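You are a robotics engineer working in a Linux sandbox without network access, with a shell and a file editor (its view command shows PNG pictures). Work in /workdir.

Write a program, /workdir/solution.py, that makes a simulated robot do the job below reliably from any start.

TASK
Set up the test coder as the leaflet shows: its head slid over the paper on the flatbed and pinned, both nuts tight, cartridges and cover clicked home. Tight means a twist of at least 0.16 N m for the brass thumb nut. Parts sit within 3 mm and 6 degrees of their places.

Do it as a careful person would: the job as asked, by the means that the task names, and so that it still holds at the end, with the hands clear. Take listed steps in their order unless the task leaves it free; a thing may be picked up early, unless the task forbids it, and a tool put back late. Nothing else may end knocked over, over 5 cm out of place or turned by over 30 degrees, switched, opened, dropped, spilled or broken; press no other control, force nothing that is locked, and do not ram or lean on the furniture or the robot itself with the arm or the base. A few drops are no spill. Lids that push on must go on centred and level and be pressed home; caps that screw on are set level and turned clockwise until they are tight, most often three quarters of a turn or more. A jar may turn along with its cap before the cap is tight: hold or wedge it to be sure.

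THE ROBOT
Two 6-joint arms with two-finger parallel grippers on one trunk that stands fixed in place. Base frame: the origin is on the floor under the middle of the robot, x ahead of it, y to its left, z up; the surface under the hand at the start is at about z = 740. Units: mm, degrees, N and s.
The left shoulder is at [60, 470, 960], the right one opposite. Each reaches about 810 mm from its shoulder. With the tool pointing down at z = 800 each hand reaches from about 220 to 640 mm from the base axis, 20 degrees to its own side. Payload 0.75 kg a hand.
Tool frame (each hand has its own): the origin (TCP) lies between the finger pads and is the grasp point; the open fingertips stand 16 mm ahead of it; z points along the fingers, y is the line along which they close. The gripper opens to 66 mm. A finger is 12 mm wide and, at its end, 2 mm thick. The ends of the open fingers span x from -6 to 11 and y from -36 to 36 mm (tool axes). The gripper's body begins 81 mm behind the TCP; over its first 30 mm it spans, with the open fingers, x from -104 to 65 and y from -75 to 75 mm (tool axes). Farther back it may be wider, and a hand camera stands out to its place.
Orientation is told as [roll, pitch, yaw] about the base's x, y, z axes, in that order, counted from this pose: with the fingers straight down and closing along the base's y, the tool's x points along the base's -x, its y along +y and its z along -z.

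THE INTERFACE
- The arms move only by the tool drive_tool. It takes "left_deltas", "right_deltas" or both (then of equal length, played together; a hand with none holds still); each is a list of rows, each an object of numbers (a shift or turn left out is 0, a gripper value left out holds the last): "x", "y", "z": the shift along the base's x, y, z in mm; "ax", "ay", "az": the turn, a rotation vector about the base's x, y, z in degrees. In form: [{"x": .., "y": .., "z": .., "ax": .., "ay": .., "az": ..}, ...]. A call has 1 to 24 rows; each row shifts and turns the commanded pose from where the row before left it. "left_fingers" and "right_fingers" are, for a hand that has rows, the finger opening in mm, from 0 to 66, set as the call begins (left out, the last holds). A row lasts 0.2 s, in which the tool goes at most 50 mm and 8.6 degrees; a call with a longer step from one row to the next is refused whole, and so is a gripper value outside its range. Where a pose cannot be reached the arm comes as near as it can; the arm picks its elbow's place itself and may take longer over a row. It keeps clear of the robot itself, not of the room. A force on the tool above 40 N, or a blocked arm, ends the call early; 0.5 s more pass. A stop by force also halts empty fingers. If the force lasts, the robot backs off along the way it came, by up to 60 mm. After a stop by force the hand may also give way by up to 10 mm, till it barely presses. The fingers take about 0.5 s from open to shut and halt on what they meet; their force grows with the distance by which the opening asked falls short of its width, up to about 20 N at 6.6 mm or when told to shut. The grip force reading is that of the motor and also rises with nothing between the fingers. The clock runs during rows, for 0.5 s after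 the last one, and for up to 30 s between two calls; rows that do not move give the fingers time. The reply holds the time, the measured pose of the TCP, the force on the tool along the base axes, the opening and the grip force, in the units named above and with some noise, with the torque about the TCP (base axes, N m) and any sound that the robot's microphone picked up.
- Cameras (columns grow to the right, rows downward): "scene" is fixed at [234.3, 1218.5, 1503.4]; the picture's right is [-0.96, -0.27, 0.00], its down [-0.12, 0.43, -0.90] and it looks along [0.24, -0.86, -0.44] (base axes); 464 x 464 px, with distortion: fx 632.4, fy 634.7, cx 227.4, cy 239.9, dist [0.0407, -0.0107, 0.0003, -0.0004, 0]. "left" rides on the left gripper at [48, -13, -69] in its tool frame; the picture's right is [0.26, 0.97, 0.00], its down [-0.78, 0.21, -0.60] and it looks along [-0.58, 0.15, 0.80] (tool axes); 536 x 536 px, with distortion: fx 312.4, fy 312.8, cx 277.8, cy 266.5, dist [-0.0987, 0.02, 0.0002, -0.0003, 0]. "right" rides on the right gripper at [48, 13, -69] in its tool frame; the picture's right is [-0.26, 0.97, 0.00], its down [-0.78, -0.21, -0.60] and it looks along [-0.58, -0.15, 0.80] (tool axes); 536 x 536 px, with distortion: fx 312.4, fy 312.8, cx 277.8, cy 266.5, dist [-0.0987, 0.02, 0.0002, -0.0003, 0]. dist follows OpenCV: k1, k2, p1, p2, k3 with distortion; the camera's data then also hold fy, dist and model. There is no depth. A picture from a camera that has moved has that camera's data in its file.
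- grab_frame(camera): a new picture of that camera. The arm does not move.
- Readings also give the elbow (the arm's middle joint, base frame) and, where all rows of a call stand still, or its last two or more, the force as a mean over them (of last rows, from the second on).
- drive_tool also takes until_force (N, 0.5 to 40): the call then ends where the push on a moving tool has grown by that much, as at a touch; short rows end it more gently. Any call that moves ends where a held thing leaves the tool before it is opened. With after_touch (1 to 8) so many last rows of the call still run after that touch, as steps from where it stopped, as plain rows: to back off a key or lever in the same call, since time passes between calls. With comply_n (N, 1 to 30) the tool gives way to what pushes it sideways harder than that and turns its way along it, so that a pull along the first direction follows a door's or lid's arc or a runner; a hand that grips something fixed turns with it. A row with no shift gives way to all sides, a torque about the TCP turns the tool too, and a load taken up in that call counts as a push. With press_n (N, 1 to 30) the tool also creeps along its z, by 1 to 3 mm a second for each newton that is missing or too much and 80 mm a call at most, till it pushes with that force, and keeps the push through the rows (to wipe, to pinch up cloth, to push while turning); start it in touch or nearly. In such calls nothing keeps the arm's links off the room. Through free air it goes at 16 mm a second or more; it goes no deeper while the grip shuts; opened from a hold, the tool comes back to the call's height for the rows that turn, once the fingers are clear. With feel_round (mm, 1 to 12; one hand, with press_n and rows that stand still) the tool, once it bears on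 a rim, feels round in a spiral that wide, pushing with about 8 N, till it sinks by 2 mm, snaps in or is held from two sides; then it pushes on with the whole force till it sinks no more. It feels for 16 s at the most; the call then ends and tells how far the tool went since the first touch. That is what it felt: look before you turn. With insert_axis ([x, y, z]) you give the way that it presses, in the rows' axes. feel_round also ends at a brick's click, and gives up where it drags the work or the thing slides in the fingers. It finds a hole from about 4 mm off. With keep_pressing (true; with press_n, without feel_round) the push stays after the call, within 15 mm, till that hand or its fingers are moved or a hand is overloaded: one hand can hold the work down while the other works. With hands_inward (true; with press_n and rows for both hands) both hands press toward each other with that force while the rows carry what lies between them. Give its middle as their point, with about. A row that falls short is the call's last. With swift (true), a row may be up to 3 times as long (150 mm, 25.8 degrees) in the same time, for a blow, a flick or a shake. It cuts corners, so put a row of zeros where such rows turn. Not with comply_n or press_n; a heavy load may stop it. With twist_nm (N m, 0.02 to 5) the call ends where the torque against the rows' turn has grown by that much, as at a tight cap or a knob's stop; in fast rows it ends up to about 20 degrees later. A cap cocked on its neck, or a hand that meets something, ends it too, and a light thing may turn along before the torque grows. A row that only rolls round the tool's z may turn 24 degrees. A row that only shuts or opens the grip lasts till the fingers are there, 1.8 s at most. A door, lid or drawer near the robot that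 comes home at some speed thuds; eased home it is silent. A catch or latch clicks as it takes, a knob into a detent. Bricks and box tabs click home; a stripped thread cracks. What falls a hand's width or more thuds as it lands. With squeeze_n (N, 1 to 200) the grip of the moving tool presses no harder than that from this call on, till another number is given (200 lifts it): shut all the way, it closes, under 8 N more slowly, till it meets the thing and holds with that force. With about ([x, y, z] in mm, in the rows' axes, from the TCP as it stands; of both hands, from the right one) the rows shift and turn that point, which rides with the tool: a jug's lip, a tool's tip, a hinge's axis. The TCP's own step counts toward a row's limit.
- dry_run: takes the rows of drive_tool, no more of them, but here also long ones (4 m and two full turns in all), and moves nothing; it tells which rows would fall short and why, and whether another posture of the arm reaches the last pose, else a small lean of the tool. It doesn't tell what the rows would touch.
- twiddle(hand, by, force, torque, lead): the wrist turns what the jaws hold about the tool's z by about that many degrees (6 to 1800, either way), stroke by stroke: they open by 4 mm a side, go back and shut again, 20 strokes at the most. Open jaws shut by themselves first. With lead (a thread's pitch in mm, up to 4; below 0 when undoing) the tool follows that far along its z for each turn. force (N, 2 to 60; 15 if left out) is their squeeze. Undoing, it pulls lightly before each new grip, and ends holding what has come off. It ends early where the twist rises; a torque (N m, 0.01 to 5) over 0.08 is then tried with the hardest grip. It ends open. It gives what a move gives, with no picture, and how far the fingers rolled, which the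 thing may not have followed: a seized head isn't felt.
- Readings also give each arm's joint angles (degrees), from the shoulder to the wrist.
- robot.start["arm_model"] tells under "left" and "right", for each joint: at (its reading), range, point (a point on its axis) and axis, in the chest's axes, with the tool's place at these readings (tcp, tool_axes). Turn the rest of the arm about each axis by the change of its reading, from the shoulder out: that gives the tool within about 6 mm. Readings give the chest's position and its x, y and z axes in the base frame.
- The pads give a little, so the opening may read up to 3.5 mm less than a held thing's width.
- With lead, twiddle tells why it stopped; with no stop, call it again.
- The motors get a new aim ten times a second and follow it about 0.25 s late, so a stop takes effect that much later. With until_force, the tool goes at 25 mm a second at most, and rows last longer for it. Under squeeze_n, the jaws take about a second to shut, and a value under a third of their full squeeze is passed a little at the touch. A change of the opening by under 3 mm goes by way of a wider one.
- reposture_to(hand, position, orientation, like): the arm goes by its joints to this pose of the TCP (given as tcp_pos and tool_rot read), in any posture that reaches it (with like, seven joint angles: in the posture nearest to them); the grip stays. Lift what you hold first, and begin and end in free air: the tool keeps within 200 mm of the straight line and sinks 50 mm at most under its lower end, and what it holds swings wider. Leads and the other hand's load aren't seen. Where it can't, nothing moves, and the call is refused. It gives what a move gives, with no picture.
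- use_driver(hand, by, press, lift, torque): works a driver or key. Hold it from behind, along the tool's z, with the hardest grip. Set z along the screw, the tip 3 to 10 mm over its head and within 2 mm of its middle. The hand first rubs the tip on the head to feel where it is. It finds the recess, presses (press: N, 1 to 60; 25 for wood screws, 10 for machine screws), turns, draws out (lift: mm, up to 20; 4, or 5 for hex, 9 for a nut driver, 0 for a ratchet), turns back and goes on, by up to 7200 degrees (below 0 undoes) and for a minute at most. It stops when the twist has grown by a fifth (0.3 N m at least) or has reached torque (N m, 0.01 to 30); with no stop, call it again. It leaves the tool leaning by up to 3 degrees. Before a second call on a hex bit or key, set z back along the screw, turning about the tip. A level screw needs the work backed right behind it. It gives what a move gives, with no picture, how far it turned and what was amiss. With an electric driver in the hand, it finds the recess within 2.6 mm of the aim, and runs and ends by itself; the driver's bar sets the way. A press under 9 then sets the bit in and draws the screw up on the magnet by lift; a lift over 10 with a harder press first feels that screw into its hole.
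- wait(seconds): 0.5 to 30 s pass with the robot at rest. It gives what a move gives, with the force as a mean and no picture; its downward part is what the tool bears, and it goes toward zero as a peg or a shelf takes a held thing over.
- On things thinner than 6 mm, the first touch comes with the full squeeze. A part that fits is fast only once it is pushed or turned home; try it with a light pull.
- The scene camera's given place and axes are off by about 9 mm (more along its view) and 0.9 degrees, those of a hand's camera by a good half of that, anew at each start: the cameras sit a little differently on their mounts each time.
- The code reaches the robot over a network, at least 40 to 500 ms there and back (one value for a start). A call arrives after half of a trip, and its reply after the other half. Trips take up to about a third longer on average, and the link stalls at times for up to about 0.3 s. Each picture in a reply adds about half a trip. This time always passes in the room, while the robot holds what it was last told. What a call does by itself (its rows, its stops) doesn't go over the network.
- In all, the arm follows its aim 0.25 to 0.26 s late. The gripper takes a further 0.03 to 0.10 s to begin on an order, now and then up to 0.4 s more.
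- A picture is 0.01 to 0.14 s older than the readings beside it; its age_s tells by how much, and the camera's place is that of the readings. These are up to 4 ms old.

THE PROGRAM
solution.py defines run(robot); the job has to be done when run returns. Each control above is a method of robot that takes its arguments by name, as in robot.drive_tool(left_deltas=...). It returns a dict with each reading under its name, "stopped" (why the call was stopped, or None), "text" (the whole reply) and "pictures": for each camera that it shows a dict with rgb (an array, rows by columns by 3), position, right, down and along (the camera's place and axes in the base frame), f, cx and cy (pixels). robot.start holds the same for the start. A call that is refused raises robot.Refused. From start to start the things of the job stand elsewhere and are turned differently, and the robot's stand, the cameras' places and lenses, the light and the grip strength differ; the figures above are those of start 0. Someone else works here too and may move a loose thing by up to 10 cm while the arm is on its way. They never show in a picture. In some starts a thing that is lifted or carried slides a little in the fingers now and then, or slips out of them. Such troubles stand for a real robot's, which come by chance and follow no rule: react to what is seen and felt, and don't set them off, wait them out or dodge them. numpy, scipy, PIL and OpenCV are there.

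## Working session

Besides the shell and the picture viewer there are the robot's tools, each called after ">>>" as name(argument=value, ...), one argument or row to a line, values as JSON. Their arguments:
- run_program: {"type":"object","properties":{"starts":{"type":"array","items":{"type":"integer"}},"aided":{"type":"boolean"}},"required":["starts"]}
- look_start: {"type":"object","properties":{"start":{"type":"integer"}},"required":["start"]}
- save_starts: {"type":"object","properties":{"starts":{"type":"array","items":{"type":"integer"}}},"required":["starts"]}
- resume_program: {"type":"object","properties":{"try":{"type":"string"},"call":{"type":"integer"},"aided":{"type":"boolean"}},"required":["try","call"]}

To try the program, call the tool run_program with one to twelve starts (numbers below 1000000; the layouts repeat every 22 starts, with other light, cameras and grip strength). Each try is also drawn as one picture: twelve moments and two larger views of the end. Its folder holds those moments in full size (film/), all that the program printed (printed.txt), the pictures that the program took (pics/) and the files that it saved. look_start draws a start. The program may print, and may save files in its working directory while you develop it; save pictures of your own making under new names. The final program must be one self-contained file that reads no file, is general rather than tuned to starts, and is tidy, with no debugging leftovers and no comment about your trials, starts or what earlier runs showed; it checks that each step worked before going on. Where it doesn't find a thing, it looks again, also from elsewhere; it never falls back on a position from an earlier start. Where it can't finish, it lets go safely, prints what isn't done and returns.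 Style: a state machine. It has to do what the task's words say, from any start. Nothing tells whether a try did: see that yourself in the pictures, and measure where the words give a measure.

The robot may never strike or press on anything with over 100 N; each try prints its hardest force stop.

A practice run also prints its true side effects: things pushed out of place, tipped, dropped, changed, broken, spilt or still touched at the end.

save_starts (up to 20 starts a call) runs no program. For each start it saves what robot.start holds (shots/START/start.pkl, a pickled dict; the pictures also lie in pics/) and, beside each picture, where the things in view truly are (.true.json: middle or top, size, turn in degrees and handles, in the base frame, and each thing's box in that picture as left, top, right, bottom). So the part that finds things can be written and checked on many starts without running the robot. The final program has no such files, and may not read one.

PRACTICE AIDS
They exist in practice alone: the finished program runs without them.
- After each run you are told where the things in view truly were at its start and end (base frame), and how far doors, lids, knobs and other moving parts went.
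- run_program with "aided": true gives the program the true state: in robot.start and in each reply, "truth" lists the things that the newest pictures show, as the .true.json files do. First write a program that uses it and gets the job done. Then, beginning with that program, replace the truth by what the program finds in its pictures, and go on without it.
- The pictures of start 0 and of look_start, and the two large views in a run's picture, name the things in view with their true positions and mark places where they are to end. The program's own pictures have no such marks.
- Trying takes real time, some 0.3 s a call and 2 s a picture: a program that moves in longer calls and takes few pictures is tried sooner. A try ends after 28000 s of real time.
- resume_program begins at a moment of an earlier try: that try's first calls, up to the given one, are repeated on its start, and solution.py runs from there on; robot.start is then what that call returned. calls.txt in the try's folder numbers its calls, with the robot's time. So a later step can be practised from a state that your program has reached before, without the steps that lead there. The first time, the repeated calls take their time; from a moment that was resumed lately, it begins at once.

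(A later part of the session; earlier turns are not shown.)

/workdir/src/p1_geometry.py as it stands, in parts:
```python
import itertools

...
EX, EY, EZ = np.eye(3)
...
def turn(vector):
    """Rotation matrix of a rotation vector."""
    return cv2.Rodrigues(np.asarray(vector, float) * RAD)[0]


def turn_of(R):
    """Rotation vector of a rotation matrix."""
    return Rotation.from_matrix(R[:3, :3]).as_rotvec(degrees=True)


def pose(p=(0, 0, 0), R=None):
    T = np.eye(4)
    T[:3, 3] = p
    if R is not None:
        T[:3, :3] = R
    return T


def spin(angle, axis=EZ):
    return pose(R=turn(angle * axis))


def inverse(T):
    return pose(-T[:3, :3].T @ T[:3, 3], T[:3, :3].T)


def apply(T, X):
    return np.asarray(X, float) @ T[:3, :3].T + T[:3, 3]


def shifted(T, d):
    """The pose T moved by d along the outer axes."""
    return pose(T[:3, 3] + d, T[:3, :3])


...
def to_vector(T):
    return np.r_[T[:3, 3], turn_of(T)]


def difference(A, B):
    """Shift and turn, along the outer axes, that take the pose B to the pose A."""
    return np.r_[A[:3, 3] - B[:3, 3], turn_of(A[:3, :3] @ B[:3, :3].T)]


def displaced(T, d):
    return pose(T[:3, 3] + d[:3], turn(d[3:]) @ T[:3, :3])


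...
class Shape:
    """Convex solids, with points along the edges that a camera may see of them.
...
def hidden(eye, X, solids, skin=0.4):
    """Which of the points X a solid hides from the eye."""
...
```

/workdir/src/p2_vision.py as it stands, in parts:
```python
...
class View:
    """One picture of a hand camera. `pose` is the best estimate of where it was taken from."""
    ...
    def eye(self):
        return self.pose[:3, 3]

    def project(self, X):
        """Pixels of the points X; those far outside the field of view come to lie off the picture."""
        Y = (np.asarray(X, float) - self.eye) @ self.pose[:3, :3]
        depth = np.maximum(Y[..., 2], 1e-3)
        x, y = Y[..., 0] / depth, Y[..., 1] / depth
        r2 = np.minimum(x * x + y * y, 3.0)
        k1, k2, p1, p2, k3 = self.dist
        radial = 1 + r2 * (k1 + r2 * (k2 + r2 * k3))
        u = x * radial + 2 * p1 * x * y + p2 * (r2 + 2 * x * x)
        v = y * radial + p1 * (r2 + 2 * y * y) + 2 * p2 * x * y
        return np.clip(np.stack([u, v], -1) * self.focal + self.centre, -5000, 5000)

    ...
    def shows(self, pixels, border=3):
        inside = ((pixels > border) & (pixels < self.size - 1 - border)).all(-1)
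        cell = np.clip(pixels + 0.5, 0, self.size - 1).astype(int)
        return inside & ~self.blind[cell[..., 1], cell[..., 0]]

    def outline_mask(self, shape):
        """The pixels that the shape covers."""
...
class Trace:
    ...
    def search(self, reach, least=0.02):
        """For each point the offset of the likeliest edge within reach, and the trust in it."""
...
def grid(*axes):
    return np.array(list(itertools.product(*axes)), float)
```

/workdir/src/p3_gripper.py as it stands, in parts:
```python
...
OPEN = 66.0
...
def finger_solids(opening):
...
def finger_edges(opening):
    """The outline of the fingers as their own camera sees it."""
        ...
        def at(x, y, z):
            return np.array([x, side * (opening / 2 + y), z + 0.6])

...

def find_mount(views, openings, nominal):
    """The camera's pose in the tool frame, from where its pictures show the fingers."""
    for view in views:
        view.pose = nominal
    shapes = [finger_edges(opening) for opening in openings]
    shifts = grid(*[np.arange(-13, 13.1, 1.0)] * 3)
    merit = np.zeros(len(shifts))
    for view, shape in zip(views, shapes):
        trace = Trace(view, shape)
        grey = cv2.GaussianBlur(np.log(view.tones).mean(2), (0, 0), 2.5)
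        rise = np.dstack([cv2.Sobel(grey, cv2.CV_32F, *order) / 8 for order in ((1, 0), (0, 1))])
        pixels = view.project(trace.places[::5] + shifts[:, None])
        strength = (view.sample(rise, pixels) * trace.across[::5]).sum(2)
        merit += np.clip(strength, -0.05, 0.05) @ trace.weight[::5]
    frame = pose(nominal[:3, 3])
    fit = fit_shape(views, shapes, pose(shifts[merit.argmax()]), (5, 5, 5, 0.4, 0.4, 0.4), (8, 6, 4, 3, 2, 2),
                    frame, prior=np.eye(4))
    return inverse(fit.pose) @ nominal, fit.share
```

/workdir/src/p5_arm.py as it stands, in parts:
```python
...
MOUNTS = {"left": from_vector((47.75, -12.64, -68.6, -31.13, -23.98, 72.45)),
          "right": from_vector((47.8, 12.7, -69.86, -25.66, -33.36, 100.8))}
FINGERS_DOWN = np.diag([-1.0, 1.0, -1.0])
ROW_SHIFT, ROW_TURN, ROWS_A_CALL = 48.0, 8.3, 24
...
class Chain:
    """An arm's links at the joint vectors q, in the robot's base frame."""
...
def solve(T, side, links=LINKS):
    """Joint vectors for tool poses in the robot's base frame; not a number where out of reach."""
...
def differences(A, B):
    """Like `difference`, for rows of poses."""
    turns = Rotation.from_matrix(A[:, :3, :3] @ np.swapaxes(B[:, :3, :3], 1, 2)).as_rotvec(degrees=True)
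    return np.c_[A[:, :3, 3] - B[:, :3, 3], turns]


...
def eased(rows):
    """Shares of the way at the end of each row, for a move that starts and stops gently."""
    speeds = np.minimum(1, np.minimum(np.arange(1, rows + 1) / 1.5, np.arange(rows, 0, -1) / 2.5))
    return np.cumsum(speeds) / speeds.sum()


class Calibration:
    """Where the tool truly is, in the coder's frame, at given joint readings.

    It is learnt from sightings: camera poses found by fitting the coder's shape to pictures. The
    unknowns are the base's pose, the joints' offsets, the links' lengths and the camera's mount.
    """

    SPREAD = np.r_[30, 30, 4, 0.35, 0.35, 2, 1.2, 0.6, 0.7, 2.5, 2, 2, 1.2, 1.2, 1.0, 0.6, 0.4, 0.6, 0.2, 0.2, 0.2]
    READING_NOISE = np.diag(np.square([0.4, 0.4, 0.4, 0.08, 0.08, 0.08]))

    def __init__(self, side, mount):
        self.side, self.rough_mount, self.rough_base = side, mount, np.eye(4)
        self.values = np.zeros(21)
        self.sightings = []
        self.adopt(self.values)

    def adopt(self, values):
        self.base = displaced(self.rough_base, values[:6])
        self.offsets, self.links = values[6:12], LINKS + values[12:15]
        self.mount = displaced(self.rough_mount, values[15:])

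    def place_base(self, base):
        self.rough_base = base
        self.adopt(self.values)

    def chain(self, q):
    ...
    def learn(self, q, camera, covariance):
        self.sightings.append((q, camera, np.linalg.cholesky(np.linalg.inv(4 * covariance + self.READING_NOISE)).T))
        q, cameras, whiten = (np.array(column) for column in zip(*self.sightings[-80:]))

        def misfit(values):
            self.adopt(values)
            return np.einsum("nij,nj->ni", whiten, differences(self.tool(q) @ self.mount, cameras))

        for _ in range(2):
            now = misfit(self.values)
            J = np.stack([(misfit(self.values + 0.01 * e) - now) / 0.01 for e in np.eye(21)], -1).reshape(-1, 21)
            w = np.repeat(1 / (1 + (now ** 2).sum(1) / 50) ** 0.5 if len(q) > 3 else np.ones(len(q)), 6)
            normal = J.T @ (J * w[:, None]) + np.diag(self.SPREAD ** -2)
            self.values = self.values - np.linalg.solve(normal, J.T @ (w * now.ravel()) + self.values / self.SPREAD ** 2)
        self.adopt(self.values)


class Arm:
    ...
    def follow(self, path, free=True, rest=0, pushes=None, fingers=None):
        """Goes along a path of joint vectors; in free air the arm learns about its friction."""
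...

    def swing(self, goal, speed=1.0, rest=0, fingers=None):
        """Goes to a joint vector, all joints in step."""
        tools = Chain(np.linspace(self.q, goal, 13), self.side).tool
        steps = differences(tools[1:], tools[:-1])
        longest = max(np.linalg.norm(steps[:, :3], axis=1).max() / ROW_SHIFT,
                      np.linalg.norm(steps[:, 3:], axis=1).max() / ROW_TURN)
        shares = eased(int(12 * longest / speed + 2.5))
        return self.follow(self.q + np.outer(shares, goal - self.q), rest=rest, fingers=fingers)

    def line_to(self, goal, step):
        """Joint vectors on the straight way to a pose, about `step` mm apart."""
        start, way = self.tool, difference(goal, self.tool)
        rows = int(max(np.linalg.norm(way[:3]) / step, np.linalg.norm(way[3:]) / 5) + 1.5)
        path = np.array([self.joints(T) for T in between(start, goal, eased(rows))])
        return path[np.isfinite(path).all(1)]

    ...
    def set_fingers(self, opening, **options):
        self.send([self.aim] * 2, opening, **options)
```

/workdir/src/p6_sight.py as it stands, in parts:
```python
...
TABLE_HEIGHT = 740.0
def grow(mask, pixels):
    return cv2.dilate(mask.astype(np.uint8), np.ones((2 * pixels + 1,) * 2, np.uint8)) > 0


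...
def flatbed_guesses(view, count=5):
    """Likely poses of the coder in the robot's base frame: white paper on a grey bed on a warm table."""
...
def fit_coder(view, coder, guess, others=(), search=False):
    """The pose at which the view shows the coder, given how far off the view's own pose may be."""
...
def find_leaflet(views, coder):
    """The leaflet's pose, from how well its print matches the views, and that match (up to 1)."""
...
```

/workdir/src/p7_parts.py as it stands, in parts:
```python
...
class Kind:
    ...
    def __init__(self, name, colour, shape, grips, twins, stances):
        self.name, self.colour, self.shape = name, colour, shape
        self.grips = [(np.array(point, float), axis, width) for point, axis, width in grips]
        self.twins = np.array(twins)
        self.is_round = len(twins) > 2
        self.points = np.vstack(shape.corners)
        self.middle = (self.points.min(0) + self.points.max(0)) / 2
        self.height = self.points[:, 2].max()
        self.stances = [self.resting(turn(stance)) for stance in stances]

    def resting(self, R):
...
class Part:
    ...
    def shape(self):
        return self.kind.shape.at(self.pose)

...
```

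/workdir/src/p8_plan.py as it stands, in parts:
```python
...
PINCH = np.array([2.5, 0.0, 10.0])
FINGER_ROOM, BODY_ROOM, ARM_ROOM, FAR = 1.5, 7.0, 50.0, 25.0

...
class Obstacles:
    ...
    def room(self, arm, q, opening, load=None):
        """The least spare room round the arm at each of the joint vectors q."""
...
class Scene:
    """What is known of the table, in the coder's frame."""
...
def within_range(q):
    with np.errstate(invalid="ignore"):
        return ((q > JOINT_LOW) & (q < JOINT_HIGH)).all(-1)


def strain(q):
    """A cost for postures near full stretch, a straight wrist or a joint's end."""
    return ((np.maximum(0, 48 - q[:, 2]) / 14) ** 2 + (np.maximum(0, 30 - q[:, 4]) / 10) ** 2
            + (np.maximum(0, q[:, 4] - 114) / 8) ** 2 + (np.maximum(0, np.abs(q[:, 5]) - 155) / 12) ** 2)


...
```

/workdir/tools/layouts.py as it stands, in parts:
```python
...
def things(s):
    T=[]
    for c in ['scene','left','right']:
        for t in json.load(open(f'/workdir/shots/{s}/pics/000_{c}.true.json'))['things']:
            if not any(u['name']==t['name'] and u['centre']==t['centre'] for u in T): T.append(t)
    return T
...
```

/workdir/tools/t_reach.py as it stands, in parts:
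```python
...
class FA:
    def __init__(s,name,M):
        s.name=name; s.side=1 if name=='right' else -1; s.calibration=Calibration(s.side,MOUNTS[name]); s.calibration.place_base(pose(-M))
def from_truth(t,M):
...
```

View /workdir/view/a.png

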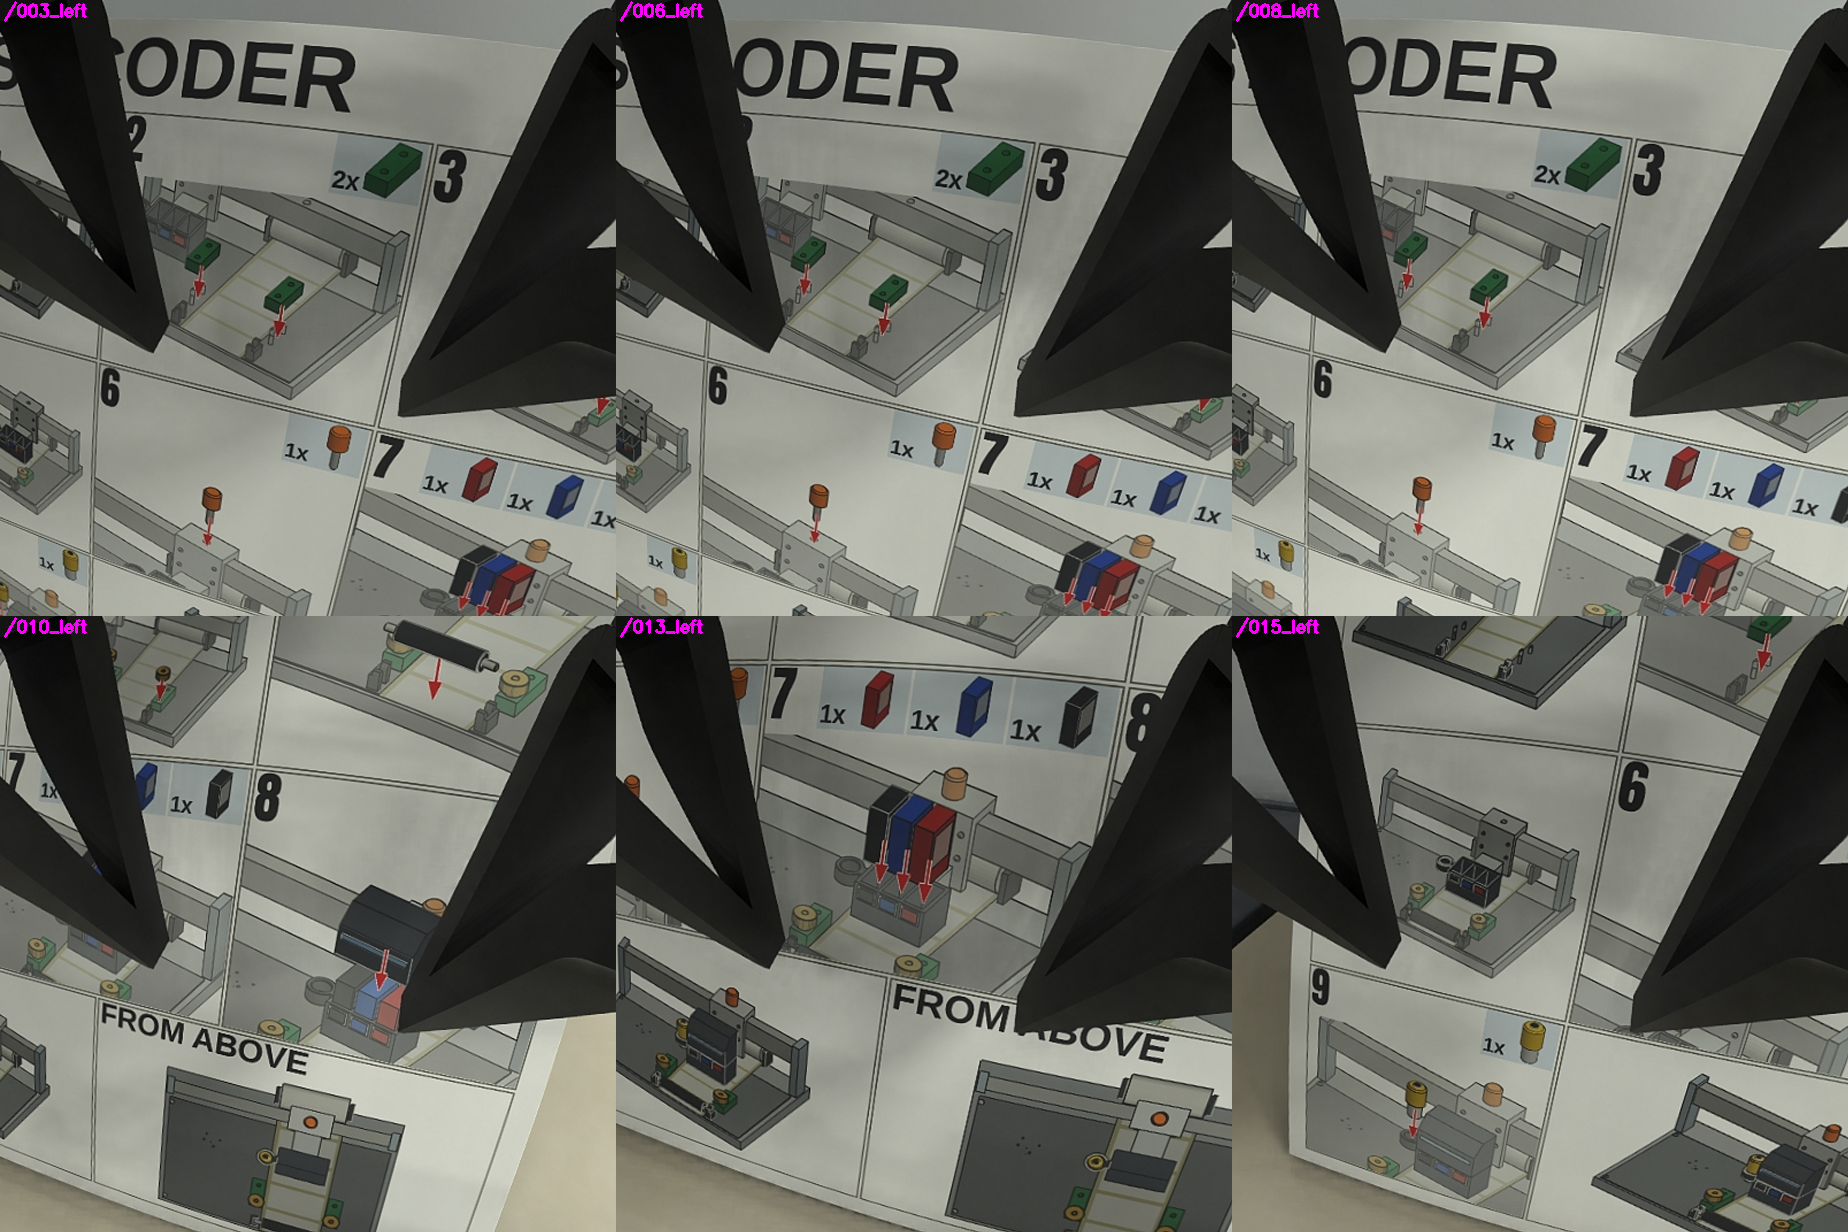

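```bash
cd /workdir; cp solution.py dev/old_collect.py
python3 - <<'E'
import re
s=open('src/p5_arm.py').read()
s=s.replace("SPREAD = np.r_[30, 30, 4, 0.35, 0.35, 2, 1.2, 0.6, 0.7, 2.5, 2, 2, 1.2, 1.2, 1.0, 0.6, 0.4, 0.6, 0.2, 0.2, 0.2]",
"SPREAD = np.r_[60, 60, 4, 0.35, 0.35, 5, 1.2, 0.6, 0.7, 2.8, 2.5, 2.5, 1.2, 1.2, 1.0, 0.6, 0.4, 0.6, 0.2, 0.2, 0.2]")
s=s.replace("""    def place_base(self, base):
        self.rough_base = base
        self.adopt(self.values)
""","""    def place(self, base=None, mount=None):
        self.rough_base = self.rough_base if base is None else base
        self.rough_mount = self.rough_mount if mount is None else mount
        self.adopt(self.values)
        if self.sightings:
            self.refit()
""")
s=s.replace("""np.linalg.cholesky(np.linalg.inv(4 * covariance + self.READING_NOISE)).T))
        q, cameras""","""np.linalg.cholesky(np.linalg.inv(covariance + self.READING_NOISE)).T))
        self.refit()

    def refit(self):
        q, cameras""")
open('src/p5_arm.py','w').write(s)
E
sed -i 's/place_base(pose(-M))/place(pose(-M))/' tools/t_reach.py
cat > src/p9_hand.py <<'E'
from p8_plan import *  # local
# ---------------------------------------------------------------------------------------------
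# A hand: an arm that looks with its camera and finds its way round things.
# ---------------------------------------------------------------------------------------------

PARKED = np.array([0, -15, 100, 0, 95, 0.0])
TRAVEL_ROOM = 20.0


class Trouble(Exception):
    """A step did not work out; the state machine decides what to do about it."""


class Hand(Arm):
    def __init__(self, robot, name, scene):
        super().__init__(robot, name)
        self.scene = scene
        self.other = None
        self.part = None
        self.is_parked = False
        self.last_view = None

    @property
    def is_calibrated(self):
        return len(self.calibration.sightings) >= 4

    def view_of(self, picture):
        view = View(picture)
        self.q = solve(view.told @ inverse(MOUNTS[self.name]), self.side)
        view.opening = self.opening
        self.mask_fingers(view)
        view.pose = self.tool @ self.calibration.mount
        self.last_view = view
        return view

    def mask_fingers(self, view):
        view.blind = grow(view.seen_from(self.calibration.mount).outline_mask(finger_solids(view.opening)), 4)

    def snap(self):
        return self.view_of(self.robot.grab_frame(camera=self.name)["pictures"][self.name])

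    def find_own_mount(self, views):
        mount, share = find_mount(views, MOUNTS[self.name])
        if share > 0.4:
            self.calibration.place(mount=mount)
            for view in views:
                self.mask_fingers(view)

    def find_coder(self, view):
        """Finds the coder with no earlier knowledge of its place."""
        view.pose = view.told
        fits = [fit_coder(view, self.scene.coder(), guess, search=True) for guess in flatbed_guesses(view)]
        fit = max(fits, key=lambda each: each.share * min(each.expected, 200))
        if fit.share < 0.55 or fit.expected < 150:
            return False
        view.pose = inverse(fit.pose) @ view.told
        level = spin(turn_of(inverse(fit.pose))[2])
        self.calibration.place(shifted(level, (view.eye - apply(level, view.told[:3, 3])) * (1, 1, 0) - TABLE_HEIGHT * EZ))
        self.calibration.learn(self.q, view.pose, 4 * fit.covariance)
        return True

    def orient(self, view, free=True):
        """Corrects the view's pose, and the hand's, by the coder's edges in it."""
        coder, others = self.scene.coder(), self.scene.solids()
        if self.part is not None:
            others += self.part.shape.at(self.tool).solids
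        fit = fit_coder(view, coder, np.eye(4), others, search=not self.is_calibrated)
        if fit.share < 0.5 and fit.expected > 100 and self.is_calibrated:
            fit = fit_coder(view, coder, np.eye(4), others, search=True)
        view.share, view.expected = fit.share, fit.expected
        if fit.share < 0.5 or fit.share * fit.expected < 40:
            return False
        measured, doubt = inverse(fit.pose) @ view.pose, 4 * fit.covariance
        if free:
            self.calibration.learn(self.q, measured, doubt)
        tool = self.calibration.tool(self.q)
        predicted, noise = tool @ self.calibration.mount, Calibration.READING_NOISE * (1 if free else 25)
        view.pose = displaced(predicted, noise @ np.linalg.solve(noise + doubt, difference(measured, predicted)))
        self.trim = difference(view.pose @ inverse(self.calibration.mount), tool)
        return True

    def look(self, free=True):
        view = self.snap()
        self.orient(view, free)
        return view

    def load(self):
        return None if self.part is None else apply(self.part.pose, self.part.kind.skin)

    def route(self, goal, opening):
        """The postures to swing through on a free way to the goal, or None."""
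        obstacles, load = self.scene.obstacles(), self.load()
        ends = np.array([self.q, goal])
        end_rooms = np.minimum(obstacles.room(self, ends, opening, load), TRAVEL_ROOM)
        end_places = Chain(ends, self.side).tool[:, :3, 3]

        def is_free(a, b):
            q = np.linspace(a, b, int(np.abs((b - a) * (1, 1, 1, 0.5, 0.5, 0.3)).max() / 2) + 2)
            off = np.linalg.norm(Chain(q, self.side).tool[:, None, :3, 3] - end_places, axis=2)
            return (obstacles.room(self, q, opening, load) > np.minimum(end_rooms - 3 + 0.15 * off, TRAVEL_ROOM).min(1)).all()

        def stops(q):
            lifted = [q - (0, lift, 0, 0, 0, 0) for lift in (0, 4, 9, 16, 26)]
            drawn_in = [q + (0, -lift, bend, 0, 0, 0) for lift, bend in ((14, 16), (30, 32))]
            return [p for p in lifted + drawn_in + [np.r_[q[0], PARKED[1:]]] if p is lifted[0] or is_free(q, p)]

        ways = [[self.q, a, b, goal] for a, b in itertools.product(stops(self.q), stops(goal))]
        for way in sorted(ways, key=lambda way: np.abs(np.diff(way, axis=0)).max(1).sum() + 0.1 * np.abs(np.diff(way, axis=0)).sum()):
            if is_free(way[1], way[2]):
                return [b for a, b in zip(way, way[1:]) if np.abs(b - a).max() > 1e-6]
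        return None

    def travel(self, goal, opening=None):
        """Goes to a posture round whatever is in the way, with the other hand parked."""
        self.other.park()
        self.is_parked = False
        self.trim = np.zeros(6)
        way = self.route(goal, max(self.opening, opening or 0)) if self.calibration.sightings else [goal]
        if way is None:
            raise Trouble("no free way for the " + self.name + " hand")
        if way and not self.swing(way, 1.0 if self.part is None else 0.7, opening):
            raise Trouble("the " + self.name + " hand was stopped on its way")

    def park(self):
        if not self.is_parked:
            was, self.other.is_parked = self.other.is_parked, True
            try:
                self.travel(PARKED)
            finally:
                self.other.is_parked = was
            self.is_parked = True

    def outlooks(self, height):
        """Postures from which the camera looks down on this hand's part of the table."""
        tools = np.array([pose((x, -self.side * y, TABLE_HEIGHT + height), turn(heading * EZ) @ turn(tilt * EY) @ FINGERS_DOWN)
                          for x, y, heading, tilt in grid((280, 380, 480), np.arange(-100, 600, 130), np.arange(-90, 91, 45), (0, 22))])
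        q = solve(tools, self.side)
        q = q[within_range(q)]
        return q[strain(q) < 1]

    def sights(self, postures, points):
        """How well each of the points would show from each posture, from 0 to 1."""
        solids = self.scene.coder().solids + self.scene.solids()
        merits = np.zeros((len(postures), len(points)))
        for merit, camera in zip(merits, self.calibration.tool(postures) @ self.calibration.mount):
            view = self.last_view.seen_from(camera)
            index = np.flatnonzero(view.shows(view.project(points), 25))
            index = index[~hidden(view.eye, points[index], solids)]
            merit[index] = np.minimum(1, 420 / np.linalg.norm(points[index] - view.eye, axis=1)) ** 3
        return merits
E
python3 - <<'E'
s=open('/workdir/src/p2_vision.py').read()
s=s.replace('''    def project(self, X):''','''    def seen_from(self, T):
        """The same picture, taken to be seen from another pose."""
        view = copy.copy(self)
        view.pose = T
        return view

    def project(self, X):''')
open('/workdir/src/p2_vision.py','w').write(s)
s=open('/workdir/src/p1_geometry.py').read()
s=s.replace("import itertools","import copy\nimport itertools")
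open('/workdir/src/p1_geometry.py','w').write(s)
s=open('/workdir/src/p3_gripper.py').read()
s=s.replace('''def find_mount(views, openings, nominal):
    """The camera's pose in the tool frame, from where its pictures show the fingers."""
    for view in views:
        view.pose = nominal
    shapes = [finger_edges(opening) for opening in openings]
''','''def find_mount(views, nominal):
    """The camera's pose in the tool frame, from where its pictures show the fingers."""
    views = [view.seen_from(nominal) for view in views]
    for view in views:
        view.blind = np.zeros_like(view.blind)
    shapes = [finger_edges(view.opening) for view in views]
''')
open('/workdir/src/p3_gripper.py','w').write(s)
s=open('/workdir/src/p5_arm.py').read()
a=s.index("    def swing("); b=s.index("    def line_to(")
s=s[:a]+'''    def swing(self, stops, speed=1.0, fingers=None):
        """Goes through the given joint vectors, all joints in step between one and the next."""
        corners = np.vstack([self.q, stops])
        path = np.vstack([np.linspace(a, b, 12, endpoint=False) for a, b in zip(corners, corners[1:])] + [corners[-1]])
        tools = Chain(path, self.side).tool
        steps = differences(tools[1:], tools[:-1])
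        rows = np.maximum(np.linalg.norm(steps[:, :3], axis=1) / ROW_SHIFT, np.linalg.norm(steps[:, 3:], axis=1) / ROW_TURN)
        rows = np.r_[0, np.cumsum(rows + 1e-6)]
        marks = rows[-1] * eased(int(rows[-1] / (0.95 * speed) + 2.5))
        return self.follow(np.stack([np.interp(marks, rows, joint) for joint in path.T], 1), rest=1, fingers=fingers)

'''+s[b:]
open('/workdir/src/p5_arm.py','w').write(s)
s=open('/workdir/src/p7_parts.py').read()
s=s.replace('''        self.height = self.points[:, 2].max()
''','''        self.height = self.points[:, 2].max()
        self.skin = shape.edges[::max(1, len(shape.edges) // 60), Shape.PLACE]
''')
open('/workdir/src/p7_parts.py','w').write(s)
E
cat > tools/build.py <<'E'
import sys,glob,re
# usage: build.py [dev files...]  (no args: the final program)
fs=sorted(glob.glob('/workdir/src/p*.py'),key=lambda f:int(re.search(r'/p(\d+)_',f).group(1)))
parts=[''.join(l for l in open(f) if not l.rstrip().endswith('# local')).strip('\n') for f in fs+sys.argv[1:]]
open('/workdir/solution.py','w').write('\n\n\n'.join(parts)+'\n')
compile(open('/workdir/solution.py').read(),'solution.py','exec')
print('built',sum(p.count('\n')+3 for p in parts),'lines')
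E
cat > dev/rec.py <<'E'
from p9_hand import *  # local
# ---- development wrapper (not part of the final program) ----
import pickle, time, traceback
np.set_printoptions(precision=1,suppress=True,linewidth=200)
class Recorder:
    def __init__(s,robot):
        s._r=robot; s.start=robot.start; s.Refused=robot.Refused; s.log=[('start',{},s._strip(robot.start),0)]; s.notes=[]; s.t0=time.time(); s.views=[]; s.last=robot.start
    def _strip(s,r):
        r=dict(r); r['pictures']={c:{k:v for k,v in p.items() if k!='rgb'} for c,p in r.get('pictures',{}).items()}; return r
    def __getattr__(s,name):
        def call(**k):
            r=getattr(s._r,name)(**k); s.log.append((name,k,s._strip(r),time.time()-s.t0)); s.last=r; return r
        return call
    def save(s):
        vs=[dict(call=c,hand=h,pose=v.pose,opening=v.opening,mount=m,q=q,share=getattr(v,'share',None),expected=getattr(v,'expected',None),**x) for c,h,v,m,q,x in s.views]
        pickle.dump((s.log,s.notes,vs),open('log.pkl','wb'))
REC=None
def say(*a): print('[%d]'%(len(REC.log)-1),*a)
_view_of=Hand.view_of
def view_of(s,picture):
    v=_view_of(s,picture)
    p=s.part
    REC.views.append((len(REC.log)-1 if picture is not REC.start['pictures'].get(s.name) else 0,s.name,v,s.calibration.mount,s.q,dict(head_y=s.scene.head_y,held=None if p is None else (p.kind.name,p.pose))))
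    return v
Hand.view_of=view_of
def run(robot):
    global REC
    REC=Recorder(robot)
    try: main(REC)
    except Exception: traceback.print_exc(file=__import__('sys').stdout)
    finally: REC.save(); print('calls',len(REC.log),'pics',len(REC.views),'real',round(time.time()-REC.t0),'cpu',round(time.process_time()))
E
cat > dev/x_survey.py <<'E'
def main(robot):
    scene=Scene(); L,R=Hand(robot,'left',scene),Hand(robot,'right',scene); L.other,R.other=R,L
    views={h:[h.view_of(robot.start['pictures'][h.name])] for h in (L,R)}
    for h in (L,R): h.find_own_mount(views[h])
    say('found',L.find_coder(views[L][0]),to_vector(L.calibration.base))
    cells=apply(L.calibration.base,grid(np.arange(240,741,33),np.arange(-640,681,33),[TABLE_HEIGHT+12]))
    need=np.full(len(cells),2.0)
    for h in (L,R):
        if h is R:
            h.travel(solve(pose((340,-L.calibration.base[1,3]*0.6-90,1020),FINGERS_DOWN),1)); v=h.snap(); views[h].append(v)
            say('found',h.find_coder(v),to_vector(h.calibration.base))
        Q=h.outlooks(300); cp=scene.coder().edges[::25,:3]+3*EZ
        for k in range(6):
            t=time.time(); m=h.sights(Q,np.vstack([cells,cp])); mc=m[:,len(cells):].mean(1); m=m[:,:len(cells)]
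            gain=np.minimum(m,need).sum(1)*(0.15+np.minimum(mc/0.35,1) if not h.is_calibrated else 1)/(1+np.abs(Q-h.q).max(1)/200)
            i=gain.argmax(); t=time.time()-t
            h.travel(Q[i],OPEN); before=h.tool; v=h.look(); views[h].append(v); need=np.maximum(0,need-h.sights(h.q[None],cells)[0])
            say(h.name,'q',Q[i],'miss',np.round(h.q-Q[i],2).tolist(),'gain %.0f'%gain[i],'share %.2f exp %.0f'%(v.share,v.expected),'corr',difference(h.tool,before),'need',need.sum().round(),'t %.1f'%t)
            Q=np.delete(Q,i,0)
            if k==2 and h is L:
                lf,match=find_leaflet(views[h],scene.coder()); say('leaflet',to_vector(lf),match)
                if match>0.6: scene.leaflet=lf
        for w in (30,0):
            h.set_fingers(w); h.set_fingers(w); views[h].append(h.look())
        m0=h.calibration.rough_mount; h.find_own_mount(views[h]); say('mount change',difference(h.calibration.rough_mount,m0),'play',h.play.round(2).tolist()); h.set_fingers(OPEN)
        say(h.name,h.calibration.values)
        if h is L:
            lf,match=find_leaflet(views[h],scene.coder()); say('leaflet',to_vector(lf),match); scene.leaflet=lf
        REC.notes.append((h.name,h.calibration.base,h.calibration.mount,[h.calibration.tool(x[4])@h.calibration.mount for x in REC.views if x[1]==h.name],scene.leaflet))
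E
python3 tools/build.py dev/rec.py dev/x_survey.py
```

```text
built 1382 lines
```

>>> run_program(
  starts=[0,12],
  aided=true,
)

```text
start 0: the program ran to its end; ended at 7 s after 1 calls; force stops 0; side effects: none; picture: runs/009_start0/film.png
truly, at the start (base frame, mm): paper guide middle [455.0, -339.0, 748.0], turned -179.0 degrees; paper guide middle [368.0, -336.0, 748.0], turned -68.0 degrees; hold-down roller middle [512.0, -400.0, 760.0], turned -90.0 degrees; lock pin middle [513.0, -550.0, 750.0], turned 41.0 degrees; photo eye middle [323.0, -495.0, 764.0], turned 35.0 degrees; brass thumb nut middle [702.0, -384.0, 748.0], turned 137.0 degrees; brass thumb nut middle [665.0, -308.0, 748.0], turned -40.0 degrees; print cartridge middle [548.0, 191.0, 770.0], turned -59.0 degrees; print cartridge middle [330.0, 117.0, 770.0], turned 127.0 degrees; print cartridge middle [640.0, 74.0, 770.0], turned -120.0 degrees; head cover middle [376.0, 285.0, 765.0], turned 101.0 degrees; coder head middle [524.0, -3.0, 807.0], slid to 0.0 (shut 0.0, open 215.0)
truly, at the end (base frame, mm): paper guide middle [455.0, -339.0, 748.0], turned -179.0 degrees; paper guide middle [368.0, -336.0, 748.0], turned -68.0 degrees; hold-down roller middle [512.0, -400.0, 760.0], turned -90.0 degrees; lock pin middle [513.0, -550.0, 750.0], turned 41.0 degrees; photo eye middle [323.0, -495.0, 764.0], turned 35.0 degrees; brass thumb nut middle [702.0, -384.0, 748.0], turned 137.0 degrees; brass thumb nut middle [665.0, -308.0, 748.0], turned -40.0 degrees; print cartridge middle [548.0, 191.0, 770.0], turned -59.0 degrees; print cartridge middle [330.0, 117.0, 770.0], turned 127.0 degrees; print cartridge middle [640.0, 74.0, 770.0],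 turned -120.0 degrees; head cover middle [376.0, 285.0, 765.0], turned 101.0 degrees; coder head middle [524.0, -3.0, 807.0], slid to 0.0 (shut 0.0, open 215.0)
truly, parts that move: coder head slides from 0 (shut) to 215 (open) mm: 0 at the start, 0 to 0 on the way, 0 at the end
[0] found True [-449.2  148.2 -739.8   -0.    -0.     0.6]
Traceback (most recent call last):
  File "solution.py", line 1347, in run
    try: main(REC)
         ~~~~^^^^^
  File "solution.py", line 1368, in main
    h.travel(Q[i],OPEN); before=h.tool; v=h.look(); views[h].append(v); need=np.maximum(0,need-h.sights(h.q[None],cells)[0])
    ~~~~~~~~^^^^^^^^^^^
  File "solution.py", line 1287, in travel
    raise Trouble("no free way for the " + self.name + " hand")
<run_path>.Trouble: no free way for the left hand
calls 2 pics 2 real 11 cpu 6

start 12: the program ran to its end; ended at 9 s after 1 calls; force stops 0; side effects: none; picture: runs/009_start12/film.png
truly, at the start (base frame, mm): paper guide middle [615.0, -204.0, 748.0], turned -166.0 degrees; paper guide middle [470.0, -415.0, 748.0], turned -65.0 degrees; hold-down roller middle [462.0, -250.0, 760.0], turned -90.0 degrees; lock pin middle [346.0, -189.0, 750.0], turned 170.0 degrees; photo eye middle [328.0, -365.0, 764.0], turned -149.0 degrees; brass thumb nut middle [393.0, -243.0, 748.0], turned -15.0 degrees; brass thumb nut middle [379.0, -330.0, 748.0], turned -105.0 degrees; print cartridge middle [443.0, 314.0, 770.0], turned 179.0 degrees; print cartridge middle [375.0, 411.0, 770.0], turned 115.0 degrees; print cartridge middle [244.0, 1.0, 770.0], turned 0.0 degrees; head cover middle [529.0, 381.0, 765.0], turned -122.0 degrees; coder head middle [474.0, 147.0, 807.0], slid to 0.0 (shut 0.0,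 open 215.0)
truly, at the end (base frame, mm): paper guide middle [615.0, -204.0, 748.0], turned -166.0 degrees; paper guide middle [470.0, -415.0, 748.0], turned -65.0 degrees; hold-down roller middle [462.0, -250.0, 760.0], turned -90.0 degrees; lock pin middle [346.0, -189.0, 750.0], turned 170.0 degrees; photo eye middle [328.0, -365.0, 764.0], turned -149.0 degrees; brass thumb nut middle [393.0, -243.0, 748.0], turned -15.0 degrees; brass thumb nut middle [379.0, -330.0, 748.0], turned -105.0 degrees; print cartridge middle [443.0, 314.0, 770.0], turned 179.0 degrees; print cartridge middle [375.0, 411.0, 770.0], turned 115.0 degrees; print cartridge middle [244.0, 1.0, 770.0], turned 0.0 degrees; head cover middle [529.0, 381.0, 765.0], turned -122.0 degrees; coder head middle [474.0, 147.0, 807.0], slid to 0.0 (shut 0.0, open 215.0)
truly, parts that move: coder head slides from 0 (shut) to 215 (open) mm: 0 at the start, 0 to 0 on the way, 0 at the end
[0] found True [-402.8   -8.4 -739.8    0.    -0.     0.4]
Traceback (most recent call last):
  File "solution.py", line 1347, in run
    try: main(REC)
         ~~~~^^^^^
  File "solution.py", line 1368, in main
    h.travel(Q[i],OPEN); before=h.tool; v=h.look(); views[h].append(v); need=np.maximum(0,need-h.sights(h.q[None],cells)[0])
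    ~~~~~~~~^^^^^^^^^^^
  File "solution.py", line 1287, in travel
    raise Trouble("no free way for the " + self.name + " hand")
<run_path>.Trouble: no free way for the left hand
calls 2 pics 2 real 12 cpu 7
```

```bash
cd /workdir; sed -i 's/FINGER_ROOM, BODY_ROOM, ARM_ROOM, FAR = 1.5, 7.0, 50.0, 25.0/FINGER_ROOM, BODY_ROOM, ARM_ROOM, FAR = 1.5, 7.0, 50.0, 30.0/' src/p8_plan.py
cat > tools/fake.py <<'E'
# crude stand-in robot: ideal kinematics, repeats the start picture. Only for catching slips in the code.
import os; os.environ['OPENBLAS_NUM_THREADS']='1'
import sys,pickle,runpy,numpy as np
from scipy.spatial.transform import Rotation
S=runpy.run_path('/workdir/solution.py'); g=type('g',(),S)
class Fake:
    Refused=RuntimeError
    def __init__(s,n):
        s.start=pickle.load(open(f'/workdir/shots/{n}/start.pkl','rb')); s.r=dict(s.start)
        s.aim={}
        for h,side in(('left',-1),('right',1)):
            q=np.delete(s.start[h+'_joint angles'],2); s.aim[h]=g.Chain(q-g.Chain(q,side).sag(),side).tool
    def tool(s,h):
        side=1 if h=='right' else -1; q=g.solve(s.aim[h],side); q=q+g.Chain(q,side).sag(); return q,g.Chain(q,side).tool
    def drive_tool(s,**k):
        for h in s.aim:
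            rows=k.get(h+'_deltas',[]); assert len(rows)<=24
            for r in rows:
                d=np.array([r.get(a,0) for a in('x','y','z','ax','ay','az')]); assert np.linalg.norm(d[:3])<=50 and np.linalg.norm(d[3:])<=8.6
                s.aim[h]=g.displaced(s.aim[h],d)
            q,T=s.tool(h); s.r[h+'_tcp_pos']=T[:3,3]; s.r[h+'_tool_rot']=Rotation.from_matrix(T[:3,:3]@g.FINGERS_DOWN).as_euler('xyz',degrees=True); s.r[h+'_joint angles']=np.insert(q,2,0)
            if h+'_fingers' in k: s.r[h+'_gripper_width']=k[h+'_fingers']
        s.r['stopped']=None; s.r['pictures']={}; return dict(s.r)
    def grab_frame(s,camera):
        p=dict(s.start['pictures'][camera]); T=s.tool(camera)[1]@g.MOUNTS[camera]
        p.update(position=T[:3,3],right=T[:3,0],down=T[:3,1],along=T[:3,2]); return dict(pictures={camera:p})
os.chdir('/tmp'); g.run(Fake(int(sys.argv[1])))
E
python3 tools/build.py dev/rec.py dev/x_survey.py; python3 tools/fake.py 12 | cut -c1-220
```

```text
built 1382 lines
[0] found True [-402.8   -8.4 -739.8    0.    -0.     0.4]
[3] left q [ 38.1  30.7  52.1  14.7 114.1  42.2] miss [-0.14, 0.8, -0.4, 0.21, 0.28, -0.13] gain 115 share 0.15 exp 897 corr [ 0. -0. -0.  0.  0. -0.] need 1203.0 t 0.2
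[5] left q [ 32.   16.   75.4  -5.2 110.1 -13.9] miss [-0.22, -1.47, 0.34, 0.17, 0.03, -0.2] gain 116 share 0.10 exp 508 corr [ 0. -0.  0. -0. -0. -0.] need 1052.0 t 0.2
[7] left q [ 16.6  15.6  75.8 -21.1  94.8 -74.1] miss [0.09, 0.51, 0.09, -0.19, 0.07, 0.03] gain 105 share 0.11 exp 949 corr [ 0. -0.  0. -0.  0. -0.] need 916.0 t 0.2
[7] leaflet [289. 396.   0.   0.   0. -21.] 0.453541090642158
[9] left q [ 36.4  38.5  35.6  -0.  105.9 -53.6] miss [0.27, 0.45, -1.17, 0.16, 0.48, 0.5] gain 78 share 0.18 exp 1005 corr [ 0.  0.  0. -0. -0.  0.] need 836.0 t 0.2
[11] left q [ 63.4  28.4  53.1  -0.   98.5 -26.6] miss [0.05, -0.53, 0.37, -0.35, -0.22, 0.06] gain 75 share 0.14 exp 1064 corr [ 0. -0.  0. -0.  0.  0.] need 762.0 t 0.2
[13] left q [  6.8  12.5  77.6  -0.   89.9 -83.2] miss [-0.15, -0.01, -0.12, 0.06, 0.04, -0.2] gain 58 share 0.21 exp 974 corr [ 0. -0.  0. -0. -0.  0.] need 696.0 t 0.2
[19] mount change [-0.2 -0.2  0.1 -0.1  0.1 -0.1] play [0.12, 0.24, 0.11, 0.12, 0.13, 0.13]
[20] left [ 0.5  3.8  0.2  0.  -0.  -0.7  0.  -0.   0.  -2.8  0.4 -0.2  0.   0.  -0.  -0.   0.  -0.  -0.  -0.   0. ]
[20] leaflet [308. 405.   0.   0.   0. -18.] 0.3573107912321337
[23] found True [-448.   -56.7 -726.8   -0.2   -0.5   -3.8]
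[25] right q [44.1 17.2 70.7  0.  92.1 44.1] miss [-0.34, -0.46, 0.2, -0.01, 0.1, -0.39] gain 91 share 0.50 exp 887 corr [ 0.  0.  0. -0. -0.  0.] need 582.0 t 0.2
[27] right q [ 31.2  27.8  57.  -19.5 106.2 -62.4] miss [0.11, 0.27, -0.1, -0.29, 0.27, 0.07] gain 66 share 0.11 exp 929 corr [0. 0. 0. 0. 0. 0.] need 472.0 t 0.3
[29] right q [ 36.4  38.5  35.6   0.  105.9 -53.6] miss [0.26, 0.0, 0.18, 0.22, -0.47, 0.3] gain 41 share 0.14 exp 1117 corr [ 0. -0.  0. -0.  0.  0.] need 433.0 t 0.3
[31] right q [ 16.6  15.6  75.8 -21.1  94.8 -74.1] miss [-0.3, -0.36, 0.08, -0.29, -0.05, -0.35] gain 32 share 0.10 exp 828 corr [ 0.  0.  0. -0.  0. -0.] need 365.0 t 0.2
[33] right q [ 23.2  19.7  66.9   0.   93.3 -66.8] miss [0.2, 0.42, -0.3, 0.25, -0.05, 0.21] gain 22 share 0.12 exp 836 corr [-0. -0.  0. -0. -0.  0.] need 339.0 t 0.2
[35] right q [  6.8  12.5  77.6   0.   89.9 -83.2] miss [-0.23, -0.33, 0.1, -0.25, -0.0, -0.24] gain 14 share 0.14 exp 668 corr [-0.  0.  0.  0.  0.  0.] need 317.0 t 0.2
[41] mount change [-0.2 -0.  -0.1  0.   0.2 -0. ] play [0.1, 0.24, 0.1, 0.11, 0.13, 0.1]
[42] right [ 1.7  2.9 13.2 -0.2 -0.5 -0.5 -0.1 -2.3 -2.   0.9  1.8  0.2  1.   0.1 -0.8 -0.   0.  -0.3  0.  -0.   0. ]
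calls 43 pics 19 real 34 cpu 36
```

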